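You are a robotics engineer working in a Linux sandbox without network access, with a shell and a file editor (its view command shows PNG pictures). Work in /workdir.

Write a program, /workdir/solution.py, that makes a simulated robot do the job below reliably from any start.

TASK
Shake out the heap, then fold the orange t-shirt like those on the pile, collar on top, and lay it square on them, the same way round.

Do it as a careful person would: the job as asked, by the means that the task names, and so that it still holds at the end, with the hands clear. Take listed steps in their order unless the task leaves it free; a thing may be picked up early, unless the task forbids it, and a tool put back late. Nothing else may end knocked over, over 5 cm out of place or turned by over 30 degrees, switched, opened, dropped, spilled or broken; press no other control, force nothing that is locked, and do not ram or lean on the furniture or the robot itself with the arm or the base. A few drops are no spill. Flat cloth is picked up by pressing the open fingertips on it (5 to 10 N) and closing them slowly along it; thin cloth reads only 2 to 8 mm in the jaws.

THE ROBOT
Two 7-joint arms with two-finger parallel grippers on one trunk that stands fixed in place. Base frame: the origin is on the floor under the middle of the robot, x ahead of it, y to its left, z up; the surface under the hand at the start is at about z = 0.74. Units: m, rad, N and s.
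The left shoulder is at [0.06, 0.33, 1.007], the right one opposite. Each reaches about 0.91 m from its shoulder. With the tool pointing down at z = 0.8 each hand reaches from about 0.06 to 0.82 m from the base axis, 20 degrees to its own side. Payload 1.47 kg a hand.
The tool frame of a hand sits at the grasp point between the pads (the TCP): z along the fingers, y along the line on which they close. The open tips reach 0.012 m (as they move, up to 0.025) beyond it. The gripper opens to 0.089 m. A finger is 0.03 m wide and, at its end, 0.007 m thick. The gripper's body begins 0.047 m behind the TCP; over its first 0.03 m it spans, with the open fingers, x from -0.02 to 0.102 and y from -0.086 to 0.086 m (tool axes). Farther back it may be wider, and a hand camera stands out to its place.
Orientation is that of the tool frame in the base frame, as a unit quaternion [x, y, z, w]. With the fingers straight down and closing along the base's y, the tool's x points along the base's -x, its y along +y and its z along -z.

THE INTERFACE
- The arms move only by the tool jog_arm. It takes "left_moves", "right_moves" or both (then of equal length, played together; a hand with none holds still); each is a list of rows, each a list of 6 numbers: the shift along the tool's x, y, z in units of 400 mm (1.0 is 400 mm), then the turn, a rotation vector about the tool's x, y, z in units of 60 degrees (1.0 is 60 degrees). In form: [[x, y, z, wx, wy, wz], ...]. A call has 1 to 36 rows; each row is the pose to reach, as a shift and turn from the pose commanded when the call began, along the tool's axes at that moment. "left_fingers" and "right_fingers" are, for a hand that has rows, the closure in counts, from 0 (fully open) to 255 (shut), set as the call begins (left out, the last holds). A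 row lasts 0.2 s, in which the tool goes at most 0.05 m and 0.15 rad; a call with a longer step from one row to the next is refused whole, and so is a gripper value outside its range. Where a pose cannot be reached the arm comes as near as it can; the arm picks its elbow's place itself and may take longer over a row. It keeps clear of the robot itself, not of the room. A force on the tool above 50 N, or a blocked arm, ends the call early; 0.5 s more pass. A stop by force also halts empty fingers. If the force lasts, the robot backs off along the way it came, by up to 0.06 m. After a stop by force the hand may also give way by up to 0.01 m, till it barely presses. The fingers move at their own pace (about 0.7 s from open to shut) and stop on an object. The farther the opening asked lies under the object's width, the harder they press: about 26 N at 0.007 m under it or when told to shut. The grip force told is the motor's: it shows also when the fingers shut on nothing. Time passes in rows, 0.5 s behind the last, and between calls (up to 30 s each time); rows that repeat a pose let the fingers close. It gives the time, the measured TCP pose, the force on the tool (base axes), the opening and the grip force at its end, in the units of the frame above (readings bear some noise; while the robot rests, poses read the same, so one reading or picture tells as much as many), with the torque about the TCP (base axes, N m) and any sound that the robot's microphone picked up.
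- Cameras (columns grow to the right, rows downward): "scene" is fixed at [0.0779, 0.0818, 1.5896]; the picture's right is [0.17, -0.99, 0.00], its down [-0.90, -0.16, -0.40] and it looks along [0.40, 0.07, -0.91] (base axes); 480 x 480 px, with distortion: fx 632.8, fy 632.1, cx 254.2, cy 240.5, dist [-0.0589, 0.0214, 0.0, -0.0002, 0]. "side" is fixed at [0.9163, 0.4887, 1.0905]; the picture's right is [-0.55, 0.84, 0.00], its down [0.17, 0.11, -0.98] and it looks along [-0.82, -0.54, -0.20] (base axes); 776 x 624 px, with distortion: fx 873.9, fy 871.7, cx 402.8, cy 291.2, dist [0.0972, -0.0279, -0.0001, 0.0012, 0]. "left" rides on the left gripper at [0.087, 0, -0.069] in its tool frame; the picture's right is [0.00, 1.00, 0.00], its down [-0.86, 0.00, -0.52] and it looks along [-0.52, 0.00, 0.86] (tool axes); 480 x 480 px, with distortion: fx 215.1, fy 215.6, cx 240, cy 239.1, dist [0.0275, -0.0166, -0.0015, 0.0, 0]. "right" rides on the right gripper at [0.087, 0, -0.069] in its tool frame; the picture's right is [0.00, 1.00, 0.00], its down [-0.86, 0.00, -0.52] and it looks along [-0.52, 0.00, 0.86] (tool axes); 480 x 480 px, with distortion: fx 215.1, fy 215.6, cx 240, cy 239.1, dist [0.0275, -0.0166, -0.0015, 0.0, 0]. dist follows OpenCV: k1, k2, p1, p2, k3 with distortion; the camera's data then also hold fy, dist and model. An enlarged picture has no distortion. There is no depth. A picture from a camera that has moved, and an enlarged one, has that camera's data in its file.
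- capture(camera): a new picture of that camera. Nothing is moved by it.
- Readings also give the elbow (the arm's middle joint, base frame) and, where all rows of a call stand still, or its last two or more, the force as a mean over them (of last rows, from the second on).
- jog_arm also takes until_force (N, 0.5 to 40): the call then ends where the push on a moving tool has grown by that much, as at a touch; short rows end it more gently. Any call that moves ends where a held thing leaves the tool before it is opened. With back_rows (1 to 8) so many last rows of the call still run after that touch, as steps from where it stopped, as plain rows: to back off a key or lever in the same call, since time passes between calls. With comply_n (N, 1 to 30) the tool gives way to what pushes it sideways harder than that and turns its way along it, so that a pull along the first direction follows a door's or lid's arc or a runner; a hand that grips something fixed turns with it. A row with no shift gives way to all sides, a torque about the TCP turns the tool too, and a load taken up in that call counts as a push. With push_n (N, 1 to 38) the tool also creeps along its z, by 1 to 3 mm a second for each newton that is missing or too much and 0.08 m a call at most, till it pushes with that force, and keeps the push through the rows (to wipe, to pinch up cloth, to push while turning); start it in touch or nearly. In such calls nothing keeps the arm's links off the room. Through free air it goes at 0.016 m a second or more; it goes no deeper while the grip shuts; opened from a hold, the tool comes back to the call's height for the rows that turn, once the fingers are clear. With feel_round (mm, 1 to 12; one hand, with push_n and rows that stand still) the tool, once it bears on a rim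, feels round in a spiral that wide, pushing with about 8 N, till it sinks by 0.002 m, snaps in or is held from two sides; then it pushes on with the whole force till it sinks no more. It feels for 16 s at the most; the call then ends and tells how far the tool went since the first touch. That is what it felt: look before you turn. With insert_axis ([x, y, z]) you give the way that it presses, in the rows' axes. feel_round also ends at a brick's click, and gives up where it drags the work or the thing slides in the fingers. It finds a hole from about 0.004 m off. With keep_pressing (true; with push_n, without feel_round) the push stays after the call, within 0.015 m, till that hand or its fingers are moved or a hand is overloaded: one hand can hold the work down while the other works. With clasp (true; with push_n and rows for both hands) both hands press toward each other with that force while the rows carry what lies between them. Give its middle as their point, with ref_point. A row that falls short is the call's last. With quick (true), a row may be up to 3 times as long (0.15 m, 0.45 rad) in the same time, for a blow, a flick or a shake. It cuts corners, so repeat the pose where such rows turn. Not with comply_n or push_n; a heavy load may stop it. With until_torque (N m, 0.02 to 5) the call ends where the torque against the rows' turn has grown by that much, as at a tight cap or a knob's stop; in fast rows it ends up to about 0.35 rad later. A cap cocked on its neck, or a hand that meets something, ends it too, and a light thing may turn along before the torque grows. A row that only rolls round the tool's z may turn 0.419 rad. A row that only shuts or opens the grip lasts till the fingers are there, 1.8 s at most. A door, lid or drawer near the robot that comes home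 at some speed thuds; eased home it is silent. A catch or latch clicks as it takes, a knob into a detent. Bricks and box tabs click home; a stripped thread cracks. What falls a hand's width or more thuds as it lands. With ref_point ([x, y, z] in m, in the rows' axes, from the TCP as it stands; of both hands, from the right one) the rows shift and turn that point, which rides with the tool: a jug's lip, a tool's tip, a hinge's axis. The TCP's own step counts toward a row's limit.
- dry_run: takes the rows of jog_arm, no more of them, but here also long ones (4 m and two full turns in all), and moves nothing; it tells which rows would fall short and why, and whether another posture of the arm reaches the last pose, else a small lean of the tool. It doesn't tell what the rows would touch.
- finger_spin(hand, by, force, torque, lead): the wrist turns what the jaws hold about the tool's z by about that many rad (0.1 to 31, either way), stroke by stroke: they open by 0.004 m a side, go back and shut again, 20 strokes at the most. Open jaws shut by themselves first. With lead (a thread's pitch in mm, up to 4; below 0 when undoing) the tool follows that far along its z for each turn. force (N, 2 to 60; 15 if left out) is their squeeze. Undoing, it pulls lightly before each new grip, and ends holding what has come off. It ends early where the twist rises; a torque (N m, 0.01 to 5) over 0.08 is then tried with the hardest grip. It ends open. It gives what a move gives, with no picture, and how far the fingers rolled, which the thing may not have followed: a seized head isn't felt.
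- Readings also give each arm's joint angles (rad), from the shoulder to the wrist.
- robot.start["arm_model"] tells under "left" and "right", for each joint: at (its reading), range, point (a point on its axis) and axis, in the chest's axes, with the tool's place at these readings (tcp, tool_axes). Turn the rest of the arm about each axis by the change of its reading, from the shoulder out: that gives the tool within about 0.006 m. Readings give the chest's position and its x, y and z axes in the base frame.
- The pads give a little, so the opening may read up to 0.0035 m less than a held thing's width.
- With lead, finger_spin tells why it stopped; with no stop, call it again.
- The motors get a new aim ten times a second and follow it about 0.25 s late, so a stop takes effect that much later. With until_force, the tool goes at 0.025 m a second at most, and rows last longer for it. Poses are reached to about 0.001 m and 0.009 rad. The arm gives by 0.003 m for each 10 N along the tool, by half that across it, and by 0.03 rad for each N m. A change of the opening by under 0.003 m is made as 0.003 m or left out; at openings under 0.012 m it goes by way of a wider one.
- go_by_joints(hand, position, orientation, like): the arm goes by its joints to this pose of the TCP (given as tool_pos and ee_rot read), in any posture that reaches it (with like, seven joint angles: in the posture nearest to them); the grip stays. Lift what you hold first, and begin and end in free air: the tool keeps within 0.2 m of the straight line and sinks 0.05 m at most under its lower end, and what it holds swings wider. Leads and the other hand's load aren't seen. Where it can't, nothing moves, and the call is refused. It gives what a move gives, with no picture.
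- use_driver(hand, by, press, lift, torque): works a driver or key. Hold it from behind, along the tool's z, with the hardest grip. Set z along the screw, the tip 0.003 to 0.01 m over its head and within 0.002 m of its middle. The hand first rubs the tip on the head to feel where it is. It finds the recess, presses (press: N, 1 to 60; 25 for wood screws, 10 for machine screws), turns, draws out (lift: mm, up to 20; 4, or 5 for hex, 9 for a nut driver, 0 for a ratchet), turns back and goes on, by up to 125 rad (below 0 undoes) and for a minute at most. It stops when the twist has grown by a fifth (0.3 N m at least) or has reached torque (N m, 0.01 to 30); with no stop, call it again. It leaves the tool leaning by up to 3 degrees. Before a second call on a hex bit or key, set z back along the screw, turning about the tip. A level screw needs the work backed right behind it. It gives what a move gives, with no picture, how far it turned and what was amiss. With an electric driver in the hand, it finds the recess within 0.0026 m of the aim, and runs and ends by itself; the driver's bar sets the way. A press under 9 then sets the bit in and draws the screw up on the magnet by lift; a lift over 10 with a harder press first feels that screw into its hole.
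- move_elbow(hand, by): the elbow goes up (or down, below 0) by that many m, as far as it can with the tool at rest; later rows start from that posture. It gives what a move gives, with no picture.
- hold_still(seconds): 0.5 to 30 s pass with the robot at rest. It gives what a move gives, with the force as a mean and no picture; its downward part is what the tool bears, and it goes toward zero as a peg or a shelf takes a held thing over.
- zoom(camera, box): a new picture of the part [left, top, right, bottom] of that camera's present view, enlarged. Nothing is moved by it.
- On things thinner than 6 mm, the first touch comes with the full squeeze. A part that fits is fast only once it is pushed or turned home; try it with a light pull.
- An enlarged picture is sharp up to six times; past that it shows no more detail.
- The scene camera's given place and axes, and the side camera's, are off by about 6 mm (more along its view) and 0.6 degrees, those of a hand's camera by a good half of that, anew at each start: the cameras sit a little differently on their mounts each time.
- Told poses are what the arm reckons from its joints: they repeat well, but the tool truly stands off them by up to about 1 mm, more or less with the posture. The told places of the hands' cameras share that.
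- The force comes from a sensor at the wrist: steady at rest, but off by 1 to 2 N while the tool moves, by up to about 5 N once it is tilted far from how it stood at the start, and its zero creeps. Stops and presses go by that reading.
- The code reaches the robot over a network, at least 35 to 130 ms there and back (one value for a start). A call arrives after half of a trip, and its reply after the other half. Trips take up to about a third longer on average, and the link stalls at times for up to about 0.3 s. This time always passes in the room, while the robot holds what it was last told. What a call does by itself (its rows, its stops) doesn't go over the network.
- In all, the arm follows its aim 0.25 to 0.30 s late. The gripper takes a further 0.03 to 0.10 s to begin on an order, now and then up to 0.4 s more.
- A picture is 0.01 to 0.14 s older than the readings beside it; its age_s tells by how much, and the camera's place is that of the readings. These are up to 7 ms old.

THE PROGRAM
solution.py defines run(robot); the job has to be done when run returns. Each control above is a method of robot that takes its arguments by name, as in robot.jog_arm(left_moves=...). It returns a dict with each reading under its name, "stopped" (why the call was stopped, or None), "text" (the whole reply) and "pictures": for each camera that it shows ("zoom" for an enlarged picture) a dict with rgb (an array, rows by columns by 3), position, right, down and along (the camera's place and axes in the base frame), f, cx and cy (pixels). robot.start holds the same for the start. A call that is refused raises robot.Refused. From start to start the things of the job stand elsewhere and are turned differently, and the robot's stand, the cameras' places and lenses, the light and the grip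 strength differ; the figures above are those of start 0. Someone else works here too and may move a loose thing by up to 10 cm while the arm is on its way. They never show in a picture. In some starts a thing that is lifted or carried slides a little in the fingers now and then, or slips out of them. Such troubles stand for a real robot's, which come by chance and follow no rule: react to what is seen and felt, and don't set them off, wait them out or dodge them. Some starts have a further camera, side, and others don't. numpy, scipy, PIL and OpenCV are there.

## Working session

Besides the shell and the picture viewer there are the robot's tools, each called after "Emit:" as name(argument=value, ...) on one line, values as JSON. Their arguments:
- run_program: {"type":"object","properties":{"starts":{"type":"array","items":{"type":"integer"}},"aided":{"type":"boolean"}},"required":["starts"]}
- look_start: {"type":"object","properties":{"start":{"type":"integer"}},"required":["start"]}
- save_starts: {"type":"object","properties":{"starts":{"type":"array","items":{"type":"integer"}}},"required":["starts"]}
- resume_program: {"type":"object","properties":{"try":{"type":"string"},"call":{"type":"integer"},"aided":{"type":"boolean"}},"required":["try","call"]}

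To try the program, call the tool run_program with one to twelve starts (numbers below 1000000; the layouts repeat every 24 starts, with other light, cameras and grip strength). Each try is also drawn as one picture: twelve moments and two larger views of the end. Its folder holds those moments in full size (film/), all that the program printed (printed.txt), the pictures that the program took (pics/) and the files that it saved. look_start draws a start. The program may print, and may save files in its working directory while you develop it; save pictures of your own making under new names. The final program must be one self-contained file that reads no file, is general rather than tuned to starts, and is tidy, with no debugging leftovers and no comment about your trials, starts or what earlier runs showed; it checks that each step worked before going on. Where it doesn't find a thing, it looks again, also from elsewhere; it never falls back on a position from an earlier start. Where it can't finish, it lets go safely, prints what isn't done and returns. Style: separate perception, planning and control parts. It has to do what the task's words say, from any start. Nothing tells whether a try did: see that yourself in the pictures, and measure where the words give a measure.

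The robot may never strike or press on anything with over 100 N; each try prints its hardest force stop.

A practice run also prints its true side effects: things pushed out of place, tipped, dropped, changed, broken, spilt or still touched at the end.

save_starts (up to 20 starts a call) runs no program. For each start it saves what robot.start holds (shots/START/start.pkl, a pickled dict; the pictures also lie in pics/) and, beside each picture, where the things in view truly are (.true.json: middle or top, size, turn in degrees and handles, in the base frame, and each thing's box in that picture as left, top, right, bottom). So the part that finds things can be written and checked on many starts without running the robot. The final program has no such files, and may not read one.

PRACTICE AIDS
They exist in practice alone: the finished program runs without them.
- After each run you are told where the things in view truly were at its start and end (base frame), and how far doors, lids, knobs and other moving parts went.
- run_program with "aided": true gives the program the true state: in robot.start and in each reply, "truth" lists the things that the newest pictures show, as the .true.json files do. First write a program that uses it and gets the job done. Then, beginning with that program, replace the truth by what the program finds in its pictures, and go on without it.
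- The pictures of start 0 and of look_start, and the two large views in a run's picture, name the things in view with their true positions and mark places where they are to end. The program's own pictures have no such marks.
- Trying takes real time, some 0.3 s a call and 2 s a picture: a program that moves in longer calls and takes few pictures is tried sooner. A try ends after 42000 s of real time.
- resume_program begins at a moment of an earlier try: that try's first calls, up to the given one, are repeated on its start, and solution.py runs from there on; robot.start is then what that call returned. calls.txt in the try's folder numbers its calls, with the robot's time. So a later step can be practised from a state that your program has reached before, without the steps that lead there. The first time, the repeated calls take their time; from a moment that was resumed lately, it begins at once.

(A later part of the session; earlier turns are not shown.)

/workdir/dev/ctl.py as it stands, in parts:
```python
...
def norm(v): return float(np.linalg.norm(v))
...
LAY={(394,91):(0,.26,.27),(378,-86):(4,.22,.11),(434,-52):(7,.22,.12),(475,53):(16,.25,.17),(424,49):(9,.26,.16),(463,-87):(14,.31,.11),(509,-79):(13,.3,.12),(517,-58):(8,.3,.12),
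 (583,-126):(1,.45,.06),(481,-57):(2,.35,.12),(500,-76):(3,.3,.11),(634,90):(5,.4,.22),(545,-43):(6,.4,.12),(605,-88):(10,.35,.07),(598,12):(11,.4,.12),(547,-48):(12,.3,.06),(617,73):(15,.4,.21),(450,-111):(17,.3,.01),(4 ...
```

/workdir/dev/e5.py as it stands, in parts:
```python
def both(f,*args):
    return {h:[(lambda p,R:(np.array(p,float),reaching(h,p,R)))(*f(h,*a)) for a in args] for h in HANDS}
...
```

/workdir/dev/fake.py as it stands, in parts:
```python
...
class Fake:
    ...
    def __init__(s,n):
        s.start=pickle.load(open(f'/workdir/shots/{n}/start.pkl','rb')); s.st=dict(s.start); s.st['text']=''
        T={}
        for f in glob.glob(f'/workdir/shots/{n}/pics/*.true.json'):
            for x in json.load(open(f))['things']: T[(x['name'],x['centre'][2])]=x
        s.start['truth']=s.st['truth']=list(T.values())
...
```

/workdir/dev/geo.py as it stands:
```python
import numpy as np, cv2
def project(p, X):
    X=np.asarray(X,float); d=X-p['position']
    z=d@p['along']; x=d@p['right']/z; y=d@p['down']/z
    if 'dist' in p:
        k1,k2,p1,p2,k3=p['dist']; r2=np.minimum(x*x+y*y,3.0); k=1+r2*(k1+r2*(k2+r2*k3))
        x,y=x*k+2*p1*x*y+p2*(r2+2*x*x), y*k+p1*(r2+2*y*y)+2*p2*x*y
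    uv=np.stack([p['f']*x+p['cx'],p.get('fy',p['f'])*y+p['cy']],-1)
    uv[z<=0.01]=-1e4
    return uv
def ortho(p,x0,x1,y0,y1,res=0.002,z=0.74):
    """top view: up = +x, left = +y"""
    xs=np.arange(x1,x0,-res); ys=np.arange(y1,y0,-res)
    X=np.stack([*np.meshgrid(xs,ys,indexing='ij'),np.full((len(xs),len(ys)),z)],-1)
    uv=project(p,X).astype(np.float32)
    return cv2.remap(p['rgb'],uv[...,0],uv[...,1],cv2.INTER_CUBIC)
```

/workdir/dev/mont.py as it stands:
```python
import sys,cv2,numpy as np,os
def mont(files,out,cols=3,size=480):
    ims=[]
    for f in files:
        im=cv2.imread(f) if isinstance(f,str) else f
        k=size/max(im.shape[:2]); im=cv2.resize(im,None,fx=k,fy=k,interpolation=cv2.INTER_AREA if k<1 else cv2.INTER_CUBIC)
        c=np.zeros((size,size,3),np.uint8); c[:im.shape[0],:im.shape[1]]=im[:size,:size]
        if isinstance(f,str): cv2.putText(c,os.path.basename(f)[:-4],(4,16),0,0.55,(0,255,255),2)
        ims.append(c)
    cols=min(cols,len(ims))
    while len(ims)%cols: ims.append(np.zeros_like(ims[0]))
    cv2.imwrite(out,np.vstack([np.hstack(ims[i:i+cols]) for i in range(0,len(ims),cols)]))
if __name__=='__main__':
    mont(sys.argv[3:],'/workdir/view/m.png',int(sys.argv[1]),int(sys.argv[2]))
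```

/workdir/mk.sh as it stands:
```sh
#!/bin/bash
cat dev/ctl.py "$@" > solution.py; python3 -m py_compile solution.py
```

View /workdir/runs/007_start22/film.png

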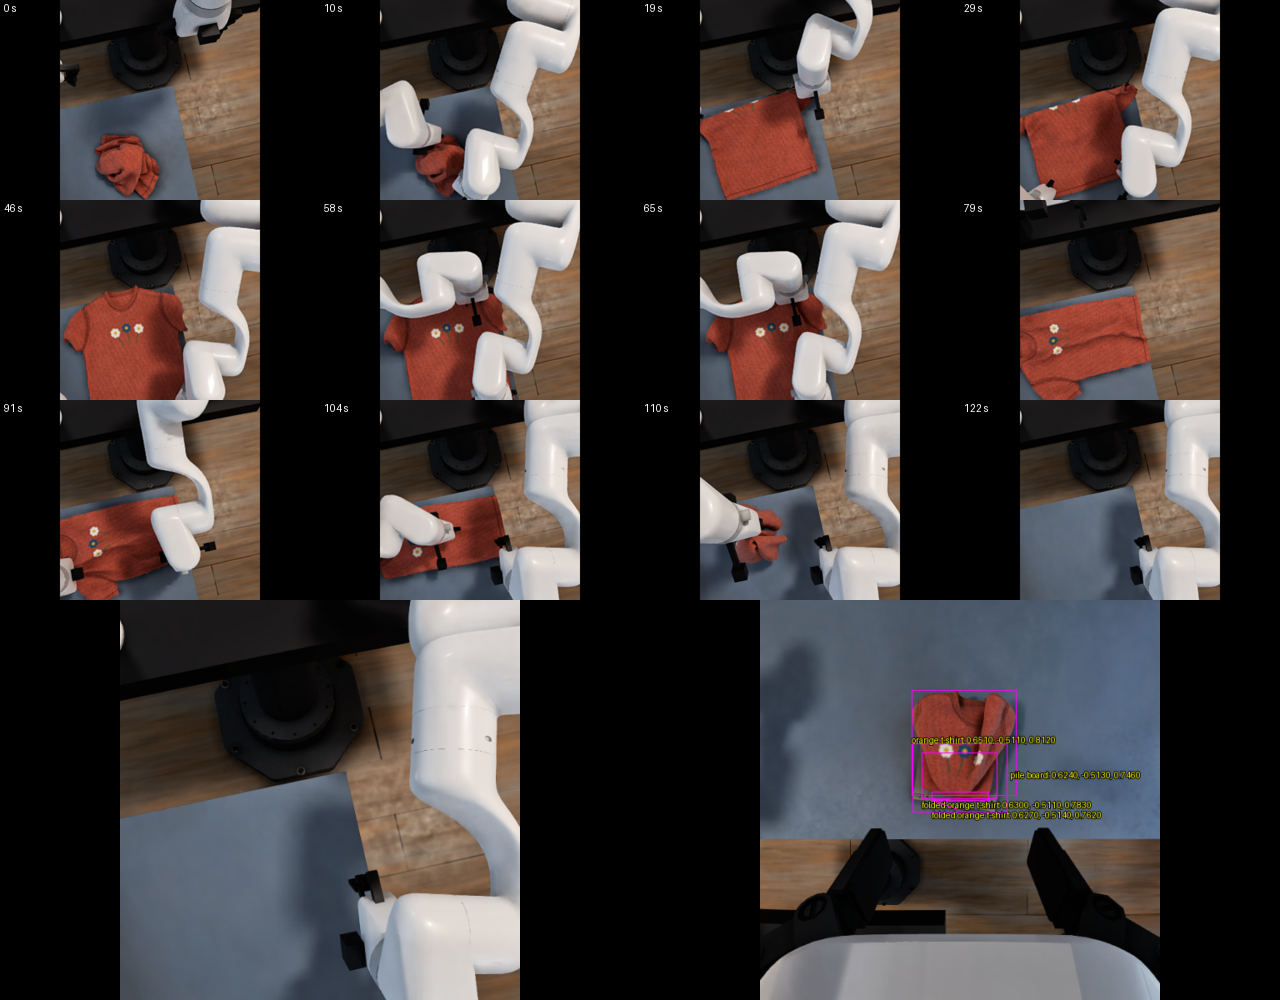

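```bash
cd /workdir
cat dev/ov.py; python3 dev/ov.py 3 420 runs/007_start22/s2.pkl runs/007_start22/s3.pkl runs/007_start22/s5.pkl runs/007_start13/s2.pkl runs/007_start13/s3.pkl runs/007_start13/s4.pkl; ls runs/007_start22/pics runs/007_start13/pics
```

```text
import pickle,sys,numpy as np,cv2
sys.path.insert(0,'/workdir/dev')
from geo import *; from mont import mont
def ov(f,half=0.32,res=0.001,c=None,mark=True):
    p,t=pickle.load(open(f,'rb'))
    h=[x for x in (t or []) if x['name']=='orange t-shirt']
    if c is None: c=h[0]['centre']
    im=ortho(p,c[0]-half,c[0]+half,c[1]-half,c[1]+half,res,0.745)[...,::-1].copy()
    if h and mark:
        for n,q in zip(('h0','h1','s2','s3','n'),h[0]['own_corners']+[h[0]['neck']]):
            q=(int((c[1]+half-q[1])/res),int((c[0]+half-q[0])/res)); cv2.circle(im,q,3,(0,255,0),-1); cv2.putText(im,n,q,0,.6,(0,255,0),1)
    cv2.putText(im,f.split('/')[-2][4:]+' '+f.split('/')[-1][:-4],(4,18),0,.6,(0,255,255),2)
    return im
if __name__=='__main__':
    mont([ov(f) for f in sys.argv[3:]],'/workdir/view/m.png',int(sys.argv[1]),int(sys.argv[2]))
runs/007_start13/pics:
000_left.json
000_left.png
000_right.json
000_right.png
000_scene.json
000_scene.png
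000_side.json
000_side.png
014_zoom.json
014_zoom.png
026_zoom.json
026_zoom.png
033_side.json
033_side.png
039_zoom.json
039_zoom.png
047_side.json
047_side.png
053_zoom.json
053_zoom.png
061_side.json
061_side.png
062_scene.json
062_scene.png
068_zoom.json
068_zoom.png

runs/007_start22/pics:
000_left.json
000_left.png
000_right.json
000_right.png
000_scene.json
000_scene.png
000_side.json
000_side.png
014_zoom.json
014_zoom.png
030_zoom.json
030_zoom.png
038_side.json
038_side.png
045_zoom.json
045_zoom.png
054_side.json
054_side.png
060_zoom.json
060_zoom.png
066_side.json
066_side.png
067_scene.json
067_scene.png
073_zoom.json
073_zoom.png
```

View /workdir/view/m.png

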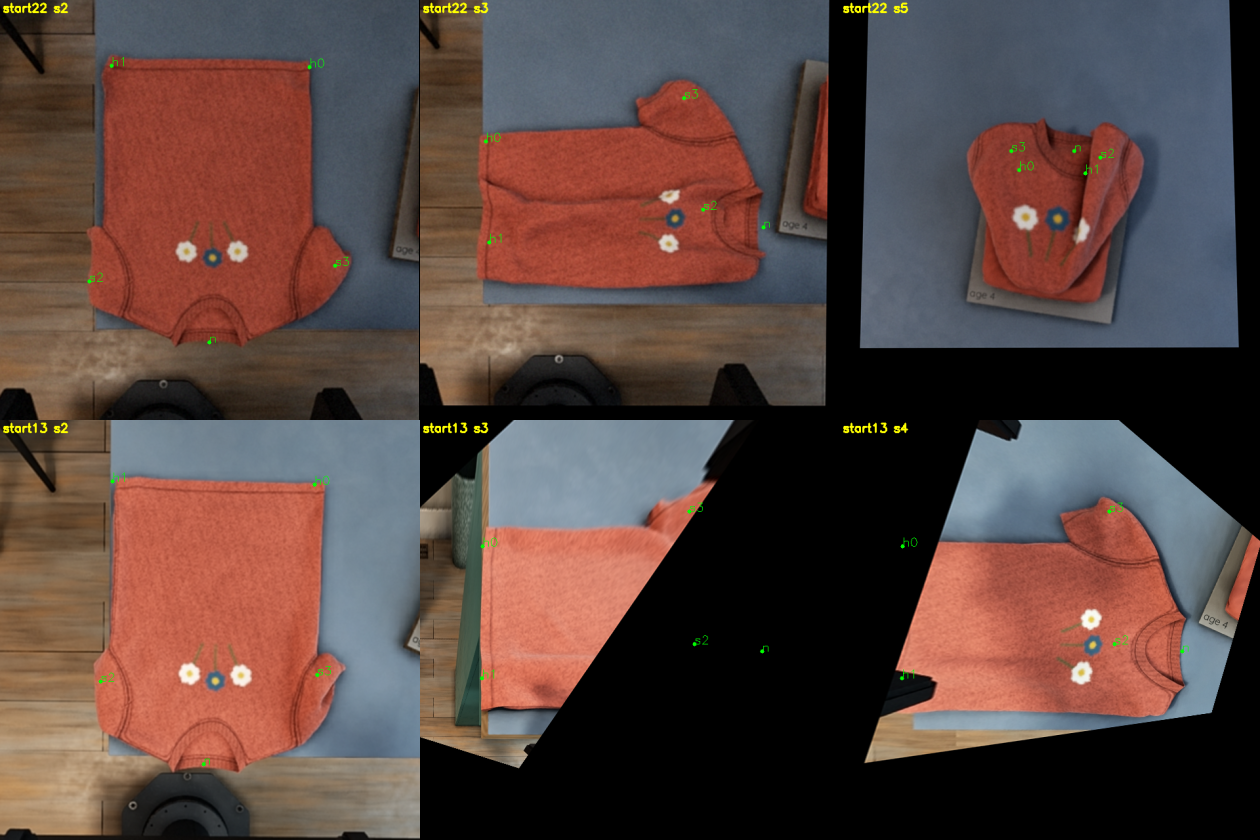

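```bash
cd /workdir && python3 dev/mont.py 3 420 runs/007_start22/pics/038_side.png runs/007_start22/pics/054_side.png runs/007_start22/pics/066_side.png runs/007_start13/pics/033_side.png runs/007_start22/pics/060_zoom.png runs/007_start22/pics/073_zoom.png; grep -E "!!|TRUTH|stopped" runs/007_start13/log.txt | cut -c1-230 | head -24
```

```text
   TRUTH  [0.512, -0.105, 1.063] [[0.54, -0.247, 0.879], [0.513, 0.047, 0.878], [0.506, 0.126, 1.131], [0.515, -0.282, 1.15]] neck [0.515, -0.107, 1.042] open 0.14 top 1.166
#7 [22.3|361s] lay l:[0.383, 0.112, 0.804] F[-0.3, -2.9, 0.1] g2.7 q7 0.9 r:[0.383, -0.274, 0.804] F[-0.5, 2.4, -0.1] g3.9 q7 2.8  !!right(row 13: the arm would meet the robot's body; short by 0.005 m and 0.0 rad)
   TRUTH s1 [0.439, -0.05, 0.747] [[0.572, -0.24, 0.742], [0.62, 0.068, 0.747], [0.385, 0.131, 0.665], [0.386, -0.241, 0.756]] neck [0.445, -0.044, 0.742] open 0.57 top 0.778
#14 [43.1|877s] stretch l:[0.441, 0.079, 1.216] F[-2.7, -2.3, -1.0] g3.1 q7 0.9 r:[0.441, -0.181, 1.219] F[0.5, 1.1, -0.3] g2.7 q7 0.2 stopped in row 1 (right hand): the force on the tool changed by as much as was asked; the comma
   TRUTH  [0.439, -0.046, 1.005] [[0.468, -0.174, 1.218], [0.464, 0.098, 1.215], [0.429, 0.123, 0.869], [0.451, -0.209, 0.897]] neck [0.45, -0.045, 0.797] open 0.18 top 1.24
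   TRUTH  [0.49, -0.039, 0.744] [[0.71, -0.198, 0.742], [0.71, 0.1, 0.742], [0.409, 0.128, 0.712], [0.42, -0.202, 0.748]] neck [0.284, -0.029, 0.737] open 0.89 top 0.772
   TRUTH s2 [0.489, -0.039, 0.743] [[0.71, -0.198, 0.742], [0.715, 0.11, 0.743], [0.41, 0.128, 0.712], [0.42, -0.202, 0.748]] neck [0.284, -0.029, 0.738] open 0.91 top 0.772
   TRUTH  [0.644, -0.098, 0.972] [[0.643, 0.125, 0.837], [0.625, 0.124, 1.046], [0.604, -0.205, 0.964], [0.673, -0.196, 0.772]] neck [0.643, -0.296, 1.006] open 0.15 top 1.103
   TRUTH  [0.457, -0.098, 0.747] [[0.585, 0.127, 0.742], [0.382, 0.127, 0.739], [0.435, -0.196, 0.741], [0.637, -0.188, 0.752]] neck [0.424, -0.299, 0.742] open 0.75 top 0.772
#27 [79.0|1446s] off l:[0.316, 0.097, 0.793] F[-2.4, -0.7, -0.2] g21.8 q7 2.1 r:[0.322, -0.248, 0.786] F[0.5, -0.6, -0.4] g21.5 q7 0.8  !!right(row 2: the arm would meet the robot's body; short by 0.009 m and 0.0 rad)
#28 [80.4|1451s] look l:[0.317, 0.096, 0.82] F[-2.1, -0.8, -0.3] g88.9 q7 2.0 r:[0.322, -0.248, 0.788] F[0.5, -0.3, -0.1] g88.5 q7 0.8  !!left (row 1: joint 1 at its end (1 is at the shoulder); short by 0.006 m and 0.0 rad) !!righ
   TRUTH s3 [0.456, -0.098, 0.746] [[0.584, 0.127, 0.742], [0.383, 0.128, 0.738], [0.435, -0.196, 0.741], [0.637, -0.188, 0.752]] neck [0.424, -0.299, 0.742] open 0.77 top 0.765
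#30 [85.0|1462s] pinch down l:[0.495, 0.093, 0.822] F[-0.1, -0.1, 0.1] g40.6 q7 1.5 r:[0.492, -0.246, 0.819] F[-0.4, 0.5, -0.3] g40.2 q7 -1.1  !!right(row 20: joint 1, 5 at its end (1 is at the shoulder); short by 0.004 m and 0.05
#35 [89.8|1473s] up4 l:[0.496, 0.094, 0.813] F[-0.4, -0.1, 0.1] g0.0 q7 1.5 r:[0.492, -0.25, 0.811] F[0.2, -0.2, -0.2] g0.0 q7 -1.1  !!right(row 1: joint 1, 5 at its end (1 is at the shoulder); short by 0.004 m and 0.07 rad)
   TRUTH  [0.456, -0.098, 0.746] [[0.584, 0.127, 0.742], [0.383, 0.128, 0.738], [0.435, -0.196, 0.741], [0.637, -0.188, 0.752]] neck [0.424, -0.299, 0.742] open 0.77 top 0.765
#37 [90.6|1477s] lay4 l:[0.464, 0.093, 0.834] F[-0.1, 0.1, -0.2] g0.0 q7 1.6 r:[0.471, -0.25, 0.826] F[0.1, -0.4, -0.3] g0.0 q7 -1.2  !!right(row 1: joint 1, 5 at its end (1 is at the shoulder); short by 0.012 m and 0.052 rad)
   TRUTH  [0.456, -0.098, 0.746] [[0.584, 0.127, 0.742], [0.383, 0.128, 0.738], [0.435, -0.196, 0.741], [0.637, -0.188, 0.752]] neck [0.424, -0.299, 0.742] open 0.77 top 0.765
#40 [94.1|1484s] look l:[0.492, 0.112, 0.97] F[-0.3, -0.2, 0.0] g88.9 q7 1.6 r:[0.505, -0.251, 0.956] F[0.4, 0.0, -0.2] g88.9 q7 -1.2  !!right(row 4: joint 1, 5 at its end (1 is at the shoulder); short by 0.024 m and 0.14 rad)
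   TRUTH s4 [0.456, -0.098, 0.746] [[0.584, 0.127, 0.742], [0.383, 0.128, 0.738], [0.435, -0.196, 0.741], [0.637, -0.188, 0.752]] neck [0.424, -0.299, 0.742] open 0.77 top 0.765
#42 [95.2|1489s] pinch down l:[0.492, 0.112, 0.97] F[-0.2, -0.4, 0.2] g88.9 q7 1.6 r:[0.498, -0.24, 0.946] F[-0.1, -0.1, 0.0] g49.9 q7 -1.3  !!right(row 2: joint 1, 5 at its end (1 is at the shoulder); short by 0.018 m and 0.14 ra
#47 [100.0|1501s] up5 l:[0.492, 0.112, 0.97] F[-0.4, -0.4, 0.1] g88.9 q7 1.6 r:[0.487, -0.22, 0.949] F[0.1, 0.0, 0.3] g0.0 q7 -1.3  !!right(row 1: joint 1, 5 at its end (1 is at the shoulder); short by 0.013 m and 0.017 rad)
   TRUTH  [0.456, -0.098, 0.746] [[0.584, 0.127, 0.742], [0.383, 0.128, 0.738], [0.435, -0.196, 0.741], [0.637, -0.188, 0.752]] neck [0.424, -0.299, 0.742] open 0.77 top 0.765
#50 [101.3|1509s] lay5 l:[0.492, 0.112, 0.97] F[-0.1, -0.1, -0.1] g88.9 q7 1.6 r:[0.504, -0.25, 0.957] F[0.1, 0.0, -0.2] g0.0 q7 -1.6  !!right(row 3: joint 1, 5 at its end (1 is at the shoulder); short by 0.017 m and 0.14 rad)
   TRUTH  [0.456, -0.098, 0.746] [[0.584, 0.127, 0.742], [0.383, 0.128, 0.738], [0.435, -0.196, 0.741], [0.637, -0.188, 0.752]] neck [0.424, -0.299, 0.742] open 0.77 top 0.765
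```

View /workdir/view/m.png

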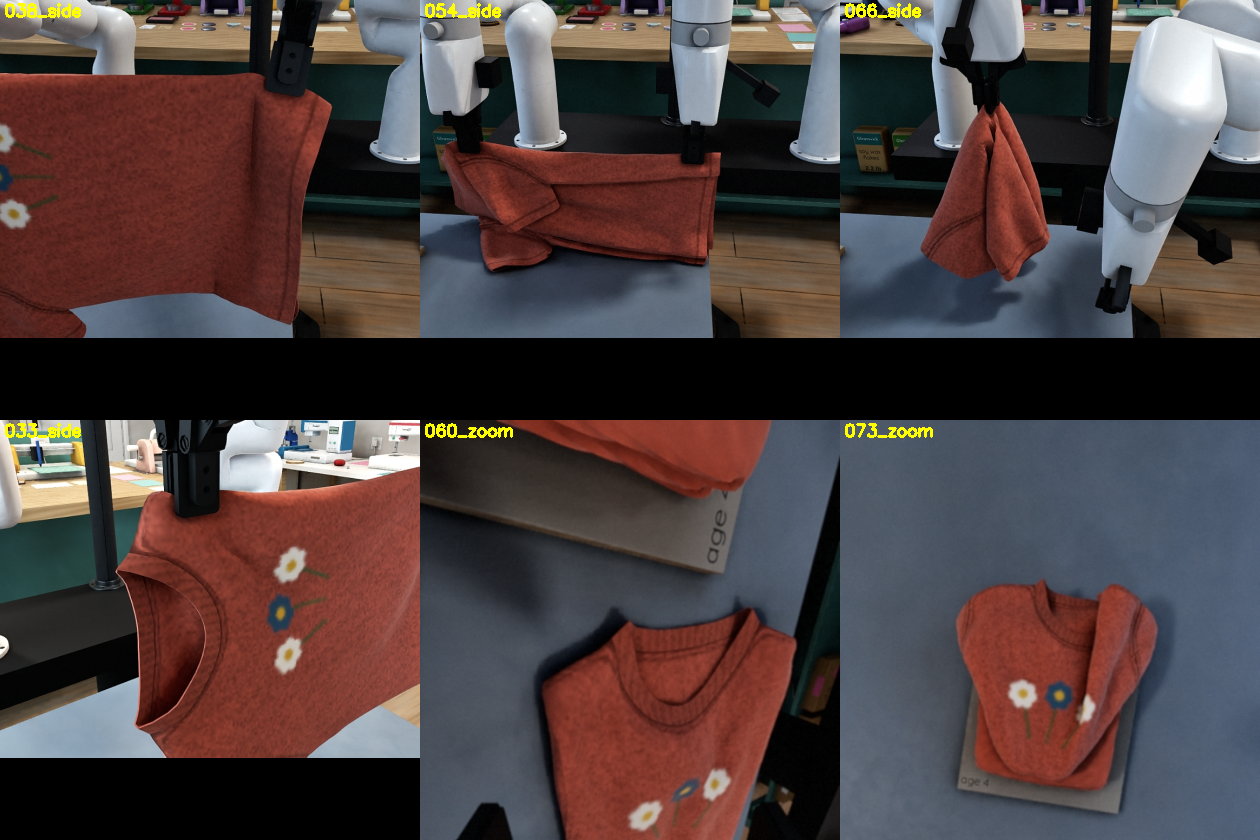

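```bash
cd /workdir && python3 - <<'E'
import pickle,numpy as np
np.set_printoptions(linewidth=200,suppress=True)
s=pickle.load(open('shots/0/start.pkl','rb'))
m=s['arm_model']
for h in ('left','right'):
    for k,v in m[h].items(): print(h,k,v)
print([k for k in m])
for n in range(24):
    s=pickle.load(open(f'shots/{n}/start.pkl','rb'))
    print(n,np.round(s['left_tool_pos'],2),np.round(s['left_joint angles'],1),np.round(s['right_tool_pos'],2),np.round(s['right_joint angles'],1))
E
```

```text
left at [1.07792, -0.66968, -0.83723, 2.24467, -0.4866, 1.40551, -2.69269]
left range [[-3.05433, 3.05433], [-2.02458, 2.05949], [-3.05433, 3.05433], [-0.05236, 3.15905], [-3.05433, 3.05433], [-1.65806, 3.10669], [-3.05433, 3.05433]]
left point [[0.06, 0.33, 0.0], [0.06, 0.33, 0.0], [-0.0261, 0.4902, 0.2297], [0.0213, 0.4844, 0.2515], [0.3516, 0.3656, 0.2628], [0.3516, 0.3656, 0.2628], [0.4201, 0.3327, 0.1658]]
left axis [[0.0, 0.0, -1.0], [0.8809, 0.4732, 0.0], [0.2938, -0.5468, -0.784], [0.3142, 0.8299, -0.4611], [-0.8887, 0.4279, 0.1645], [0.4338, 0.901, 0.0002], [-0.0002, -0.0001, 1.0]]
left slides [False, False, False, False, False, False, False]
left tcp [0.4201, 0.3327, 0.016]
left tool_axes [[-1.0, -0.0002, -0.0002], [-0.0002, 1.0, 0.0001], [0.0002, 0.0001, -1.0]]
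right at [0.43284, 0.09303, 0.23056, 1.68023, -0.02112, 1.37148, -2.47418]
right range [[-3.05433, 3.05433], [-2.02458, 2.05949], [-3.05433, 3.05433], [-0.05236, 3.15905], [-3.05433, 3.05433], [-1.65806, 3.10669], [-3.05433, 3.05433]]
right point [[0.06, -0.33, 0.0], [0.06, -0.33, 0.0], [0.0847, -0.3186, 0.2917], [0.1259, -0.2864, 0.287], [0.4028, -0.0706, 0.2949], [0.4028, -0.0706, 0.2949], [0.4624, -0.0236, 0.1979]]
right axis [[0.0, 0.0, 1.0], [-0.4194, 0.9078, 0.0], [0.0843, 0.0389, 0.9957], [-0.6149, 0.7883, 0.0212], [0.7702, 0.6061, -0.1985], [-0.6183, 0.7859, 0.0005], [-0.0007, 0.0001, -1.0]]
right slides [False, False, False, False, False, False, False]
right tcp [0.4623, -0.0236, 0.0481]
right tool_axes [[-1.0, 0.0008, 0.0007], [0.0008, 1.0, 0.0001], [-0.0007, 0.0001, -1.0]]
['left', 'right']
0 [0.42 0.33 1.02] [ 1.1 -0.7 -0.8  2.2 -0.5  1.4 -2.7] [ 0.46 -0.02  1.06] [ 0.4  0.1  0.2  1.7 -0.   1.4 -2.5]
1 [0.44 0.16 1.02] [ 0.7 -0.2 -0.2  2.1 -0.1  1.2 -2.7] [ 0.35 -0.17  1.1 ] [ 1.1 -0.5 -0.4  2.1 -0.2  1.5 -2.4]
2 [0.47 0.14 1.05] [ 0.4 -0.1 -0.   1.9 -0.   1.3 -2.7] [ 0.4  -0.24  1.09] [ 1.3 -0.7 -0.7  2.1 -0.4  1.6 -2.4]
3 [0.37 0.12 1.08] [ 1.1 -0.4 -0.4  2.1 -0.1  1.4 -2.4] [ 0.42 -0.2   1.09] [ 1.4 -0.5 -0.8  2.  -0.4  1.5 -2.4]
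4 [0.44 0.13 1.02] [ 0.9 -0.2 -0.4  2.1 -0.1  1.2 -2.6] [ 0.42 -0.19  1.06] [ 1.4 -0.5 -0.8  2.1 -0.4  1.4 -2.4]
5 [0.4  0.24 1.06] [ 0.9 -0.5 -0.5  2.2 -0.2  1.4 -2.6] [ 0.39 -0.07  1.06] [ 0.7 -0.2  0.   2.   0.   1.3 -2.5]
6 [0.44 0.14 1.05] [ 0.7 -0.2 -0.2  2.  -0.   1.3 -2.6] [ 0.42 -0.2   1.02] [ 1.4 -0.6 -0.8  2.2 -0.4  1.3 -2.4]
7 [0.36 0.15 1.11] [ 1.1 -0.5 -0.4  2.  -0.2  1.5 -2.4] [ 0.43 -0.18  1.07] [ 1.5 -0.5 -0.8  2.  -0.3  1.5 -2.4]
8 [0.44 0.16 1.02] [ 0.7 -0.2 -0.2  2.1 -0.1  1.3 -2.7] [ 0.36 -0.16  1.09] [ 1.1 -0.5 -0.4  2.1 -0.2  1.5 -2.4]
9 [0.39 0.24 1.1 ] [ 1.1 -0.6 -0.6  2.1 -0.3  1.5 -2.6] [ 0.43 -0.16  1.07] [ 1.5 -0.4 -0.9  2.  -0.3  1.4 -2.4]
10 [0.38 0.11 1.09] [ 0.9 -0.3 -0.2  2.  -0.1  1.4 -2.5] [ 0.41 -0.21  1.08] [ 1.4 -0.6 -0.8  2.1 -0.4  1.5 -2.4]
11 [0.37 0.11 1.09] [ 1.1 -0.4 -0.4  2.  -0.1  1.5 -2.4] [ 0.43 -0.18  1.03] [ 1.4 -0.5 -0.9  2.1 -0.4  1.3 -2.4]
12 [0.48 0.1  1.01] [ 0.4  0.   0.1  1.9 -0.   1.2 -2.6] [ 0.37 -0.28  1.08] [ 1.3 -0.8 -0.7  2.2 -0.5  1.6 -2.4]
13 [0.44 0.15 1.01] [ 0.7 -0.2 -0.2  2.1 -0.   1.2 -2.7] [ 0.41 -0.22  1.06] [ 1.4 -0.6 -0.8  2.1 -0.4  1.5 -2.4]
14 [0.44 0.15 1.03] [ 1.3 -0.3 -0.7  2.1 -0.2  1.3 -2.5] [ 0.4  -0.24  1.09] [ 1.3 -0.7 -0.7  2.1 -0.4  1.6 -2.4]
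15 [0.4  0.22 1.03] [ 0.6 -0.4 -0.3  2.2 -0.1  1.3 -2.7] [ 0.37 -0.12  1.08] [ 1.1 -0.4 -0.4  2.1 -0.1  1.4 -2.4]
16 [0.39 0.24 1.05] [ 0.6 -0.5 -0.3  2.2 -0.1  1.4 -2.8] [ 0.43 -0.18  1.06] [ 1.5 -0.5 -0.9  2.  -0.3  1.4 -2.4]
17 [0.46 0.06 0.98] [ 0.3  0.   0.3  2.  -0.   1.2 -2.5] [ 0.34 -0.31  1.11] [ 1.1 -0.9 -0.6  2.2 -0.5  1.8 -2.5]
18 [0.46 0.08 1.02] [ 0.5 -0.   0.1  1.9  0.   1.3 -2.6] [ 0.37 -0.28  1.1 ] [ 1.3 -0.8 -0.7  2.1 -0.5  1.7 -2.4]
19 [0.42 0.49 1.04] [-1.  -0.4  0.5  2.1  0.2  1.3  2.6] [0.39 0.07 1.1 ] [ 0.8  0.1  0.1  1.5 -0.   1.5 -2.2]
20 [0.38 0.09 1.1 ] [ 0.9 -0.3 -0.2  1.9 -0.1  1.5 -2.5] [ 0.41 -0.31  1.04] [ 1.1 -0.7 -0.8  2.2 -0.4  1.4 -2.6]
21 [0.38 0.1  1.11] [ 0.9 -0.3 -0.2  1.9 -0.1  1.5 -2.5] [ 0.44 -0.31  1.02] [ 1.2 -0.6 -0.9  2.2 -0.4  1.4 -2.7]
22 [0.37 0.12 1.07] [ 0.9 -0.4 -0.3  2.1 -0.1  1.4 -2.5] [ 0.4  -0.23  1.04] [ 1.4 -0.7 -0.8  2.2 -0.5  1.4 -2.4]
23 [0.38 0.08 1.06] [ 0.8 -0.2 -0.1  2.  -0.   1.3 -2.4] [ 0.37 -0.27  1.1 ] [ 1.3 -0.8 -0.7  2.1 -0.5  1.7 -2.4]
```

```bash
cd /workdir && python3 - <<'E'
import pickle,json,glob,numpy as np,math,re
src=open('dev/ctl.py').read(); LAY=eval(src[src.index('LAY=')+4:])
out={}
for (n,near,left) in sorted(LAY.values()):
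    T={}
    for f in glob.glob(f'shots/{n}/pics/*.true.json'):
        for x in json.load(open(f))['things']: T[(x['name'],x['centre'][2])]=x
    sh=[t for t in T.values() if t['name']=='orange t-shirt'][0]
    p=max([t for t in T.values() if t['name'].startswith('folded')],key=lambda t:t['centre'][2])
    a=math.radians(p['yaw']+90); c=np.array(p['centre'][:2]); u=np.array([math.cos(a),math.sin(a)]); v=np.array([-u[1],u[0]])
    by=max((c+su*u*.1325+v*.11)[1] for su in(-1,1))
    oc=sh['own_corners']
    out[n]=dict(near=near,left=left,pile=p['centre'][:2],pyaw=round(a,3),s2=oc[2][:2],s3=oc[3][:2],c=sh['centre'][:2])
    nl=c-u*.1+v*.075; fl=c+u*.11+v*.075
    print(n,near,left,p['centre'][:2],round(p['yaw']+90),'boardleft %.2f free %.2f'%(by,left-by),'L near-left %.2f far-left %.2f'%(np.linalg.norm(nl-[.06,.33]),np.linalg.norm(fl-[.06,.33])))
open('dev/lay.py','w').write('LAY='+repr(out).replace(' ','')+'\n')
E
```

```text
0 0.26 0.27 [0.497, -0.347] 11 boardleft -0.21 free 0.48 L near-left 0.70 far-left 0.79Traceback (most recent call last):
  File "<stdin>", line 9, in <module>
ValueError: max() iterable argument is empty
```

```bash
cd /workdir && python3 - <<'E'
import pickle,json,glob,numpy as np,math,re
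src=open('dev/ctl.py').read(); LAY=eval(src[src.index('LAY=')+4:src.index('def both')])
out={}
for (n,near,left) in sorted(LAY.values()):
    T={}
    for f in glob.glob(f'shots/{n}/pics/*.true.json'):
        for x in json.load(open(f))['things']: T[(x['name'],x['centre'][2])]=x
    sh=[t for t in T.values() if t['name']=='orange t-shirt'][0]
    P=[t for t in T.values() if t['name'].startswith('folded')]
    p=max(P,key=lambda t:t['centre'][2]) if P else dict(yaw=-90,centre=[round(near+.22,3),round(left-.6,3)])
    a=math.radians(p['yaw']+90); c=np.array(p['centre'][:2]); u=np.array([math.cos(a),math.sin(a)]); v=np.array([-u[1],u[0]])
    by=max((c+su*u*.1325+v*.11)[1] for su in(-1,1))
    oc=sh['own_corners']
    out[n]=dict(near=near,left=left,pile=p['centre'][:2],pyaw=round(a,3),s2=oc[2][:2],s3=oc[3][:2],c=sh['centre'][:2])
    nl=c-u*.1+v*.075; fl=c+u*.11+v*.075
    print(n,near,left,p['centre'][:2],round(p['yaw']+90),'' if P else 'GUESS','boardleft %.2f free %.2f'%(by,left-by),'L near-left %.2f far-left %.2f'%(np.linalg.norm(nl-[.06,.33]),np.linalg.norm(fl-[.06,.33])))
open('dev/lay.py','w').write('LAY='+repr(out).replace(' ','')+'\n')
E
```

```text
Traceback (most recent call last):
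  File "<stdin>", line 2, in <module>
ValueError: substring not found
```

```bash
cd /workdir && python3 - <<'E'
import pickle,json,glob,numpy as np,math,re
src=open('dev/ctl.py').read(); LAY=eval(src[src.index('LAY=')+4:])
out={}
for (n,near,left) in sorted(LAY.values()):
    T={}
    for f in glob.glob(f'shots/{n}/pics/*.true.json'):
        for x in json.load(open(f))['things']: T[(x['name'],x['centre'][2])]=x
    sh=[t for t in T.values() if t['name']=='orange t-shirt'][0]
    P=[t for t in T.values() if t['name'].startswith('folded')]
    p=max(P,key=lambda t:t['centre'][2]) if P else dict(yaw=-90,centre=[round(near+.22,3),round(left-.6,3)])
    a=math.radians(p['yaw']+90); c=np.array(p['centre'][:2]); u=np.array([math.cos(a),math.sin(a)]); v=np.array([-u[1],u[0]])
    by=max((c+su*u*.1325+v*.11)[1] for su in(-1,1))
    oc=sh['own_corners']
    out[n]=dict(near=near,left=left,pile=p['centre'][:2],pyaw=round(a,3),s2=oc[2][:2],s3=oc[3][:2],c=sh['centre'][:2])
    nl=c-u*.1+v*.075; fl=c+u*.11+v*.075
    print(n,near,left,p['centre'][:2],round(p['yaw']+90),'' if P else 'GUESS','boardleft %.2f free %.2f'%(by,left-by),'L near-left %.2f far-left %.2f'%(np.linalg.norm(nl-[.06,.33]),np.linalg.norm(fl-[.06,.33])))
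open('dev/lay.py','w').write('LAY='+repr(out).replace(' ','')+'\n')
E
```

```text
0 0.26 0.27 [0.497, -0.347] 11  boardleft -0.21 free 0.48 L near-left 0.70 far-left 0.79
1 0.45 0.06 [0.67, -0.54] 0 GUESS boardleft -0.43 free 0.49 L near-left 0.94 far-left 1.07
2 0.35 0.12 [0.553, -0.487] -29  boardleft -0.33 free 0.45 L near-left 0.83 far-left 1.02
3 0.3 0.11 [0.52, -0.49] 0 GUESS boardleft -0.38 free 0.49 L near-left 0.83 far-left 0.94
4 0.22 0.11 [0.415, -0.535] 16  boardleft -0.39 free 0.50 L near-left 0.85 far-left 0.88
5 0.4 0.22 [0.62, -0.38] 0 GUESS boardleft -0.27 free 0.49 L near-left 0.78 far-left 0.92
6 0.4 0.12 [0.578, -0.485] -2  boardleft -0.37 free 0.49 L near-left 0.85 far-left 0.98
7 0.22 0.12 [0.435, -0.423] -10  boardleft -0.29 free 0.41 L near-left 0.72 far-left 0.86
8 0.3 0.12 [0.52, -0.48] 0 GUESS boardleft -0.37 free 0.49 L near-left 0.82 far-left 0.93
9 0.26 0.16 [0.494, -0.485] -3  boardleft -0.37 free 0.53 L near-left 0.81 far-left 0.93
10 0.35 0.07 [0.565, -0.483] 17  boardleft -0.34 free 0.41 L near-left 0.86 far-left 0.92
11 0.4 0.12 [0.651, -0.478] -17  boardleft -0.33 free 0.45 L near-left 0.88 far-left 1.05
12 0.3 0.06 [0.524, -0.505] -27  boardleft -0.35 free 0.41 L near-left 0.83 far-left 1.01
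13 0.3 0.12 [0.551, -0.483] -24  boardleft -0.33 free 0.45 L near-left 0.82 far-left 1.00
14 0.31 0.11 [0.509, -0.467] -17  boardleft -0.32 free 0.43 L near-left 0.79 far-left 0.95
15 0.4 0.21 [0.62, -0.39] 0 GUESS boardleft -0.28 free 0.49 L near-left 0.79 far-left 0.93
16 0.25 0.17 [0.497, -0.404] 15  boardleft -0.26 free 0.43 L near-left 0.76 far-left 0.82
17 0.3 0.01 [0.493, -0.583] -6  boardleft -0.46 free 0.47 L near-left 0.90 far-left 1.01
18 0.3 0.02 [0.534, -0.53] 19  boardleft -0.38 free 0.40 L near-left 0.90 far-left 0.93
19 0.4 0.51 [0.622, -0.086] 16  boardleft 0.06 free 0.45 L near-left 0.58 far-left 0.72
20 0.25 0.04 [0.435, -0.588] 16  boardleft -0.45 free 0.49 L near-left 0.91 far-left 0.94
21 0.35 0.01 [0.601, -0.629] 2  boardleft -0.51 free 0.52 L near-left 0.99 far-left 1.09
22 0.4 0.06 [0.63, -0.511] -8  boardleft -0.38 free 0.44 L near-left 0.89 far-left 1.04
23 0.25 0.06 [0.567, -0.474] 6  boardleft -0.35 free 0.41 L near-left 0.84 far-left 0.94
```

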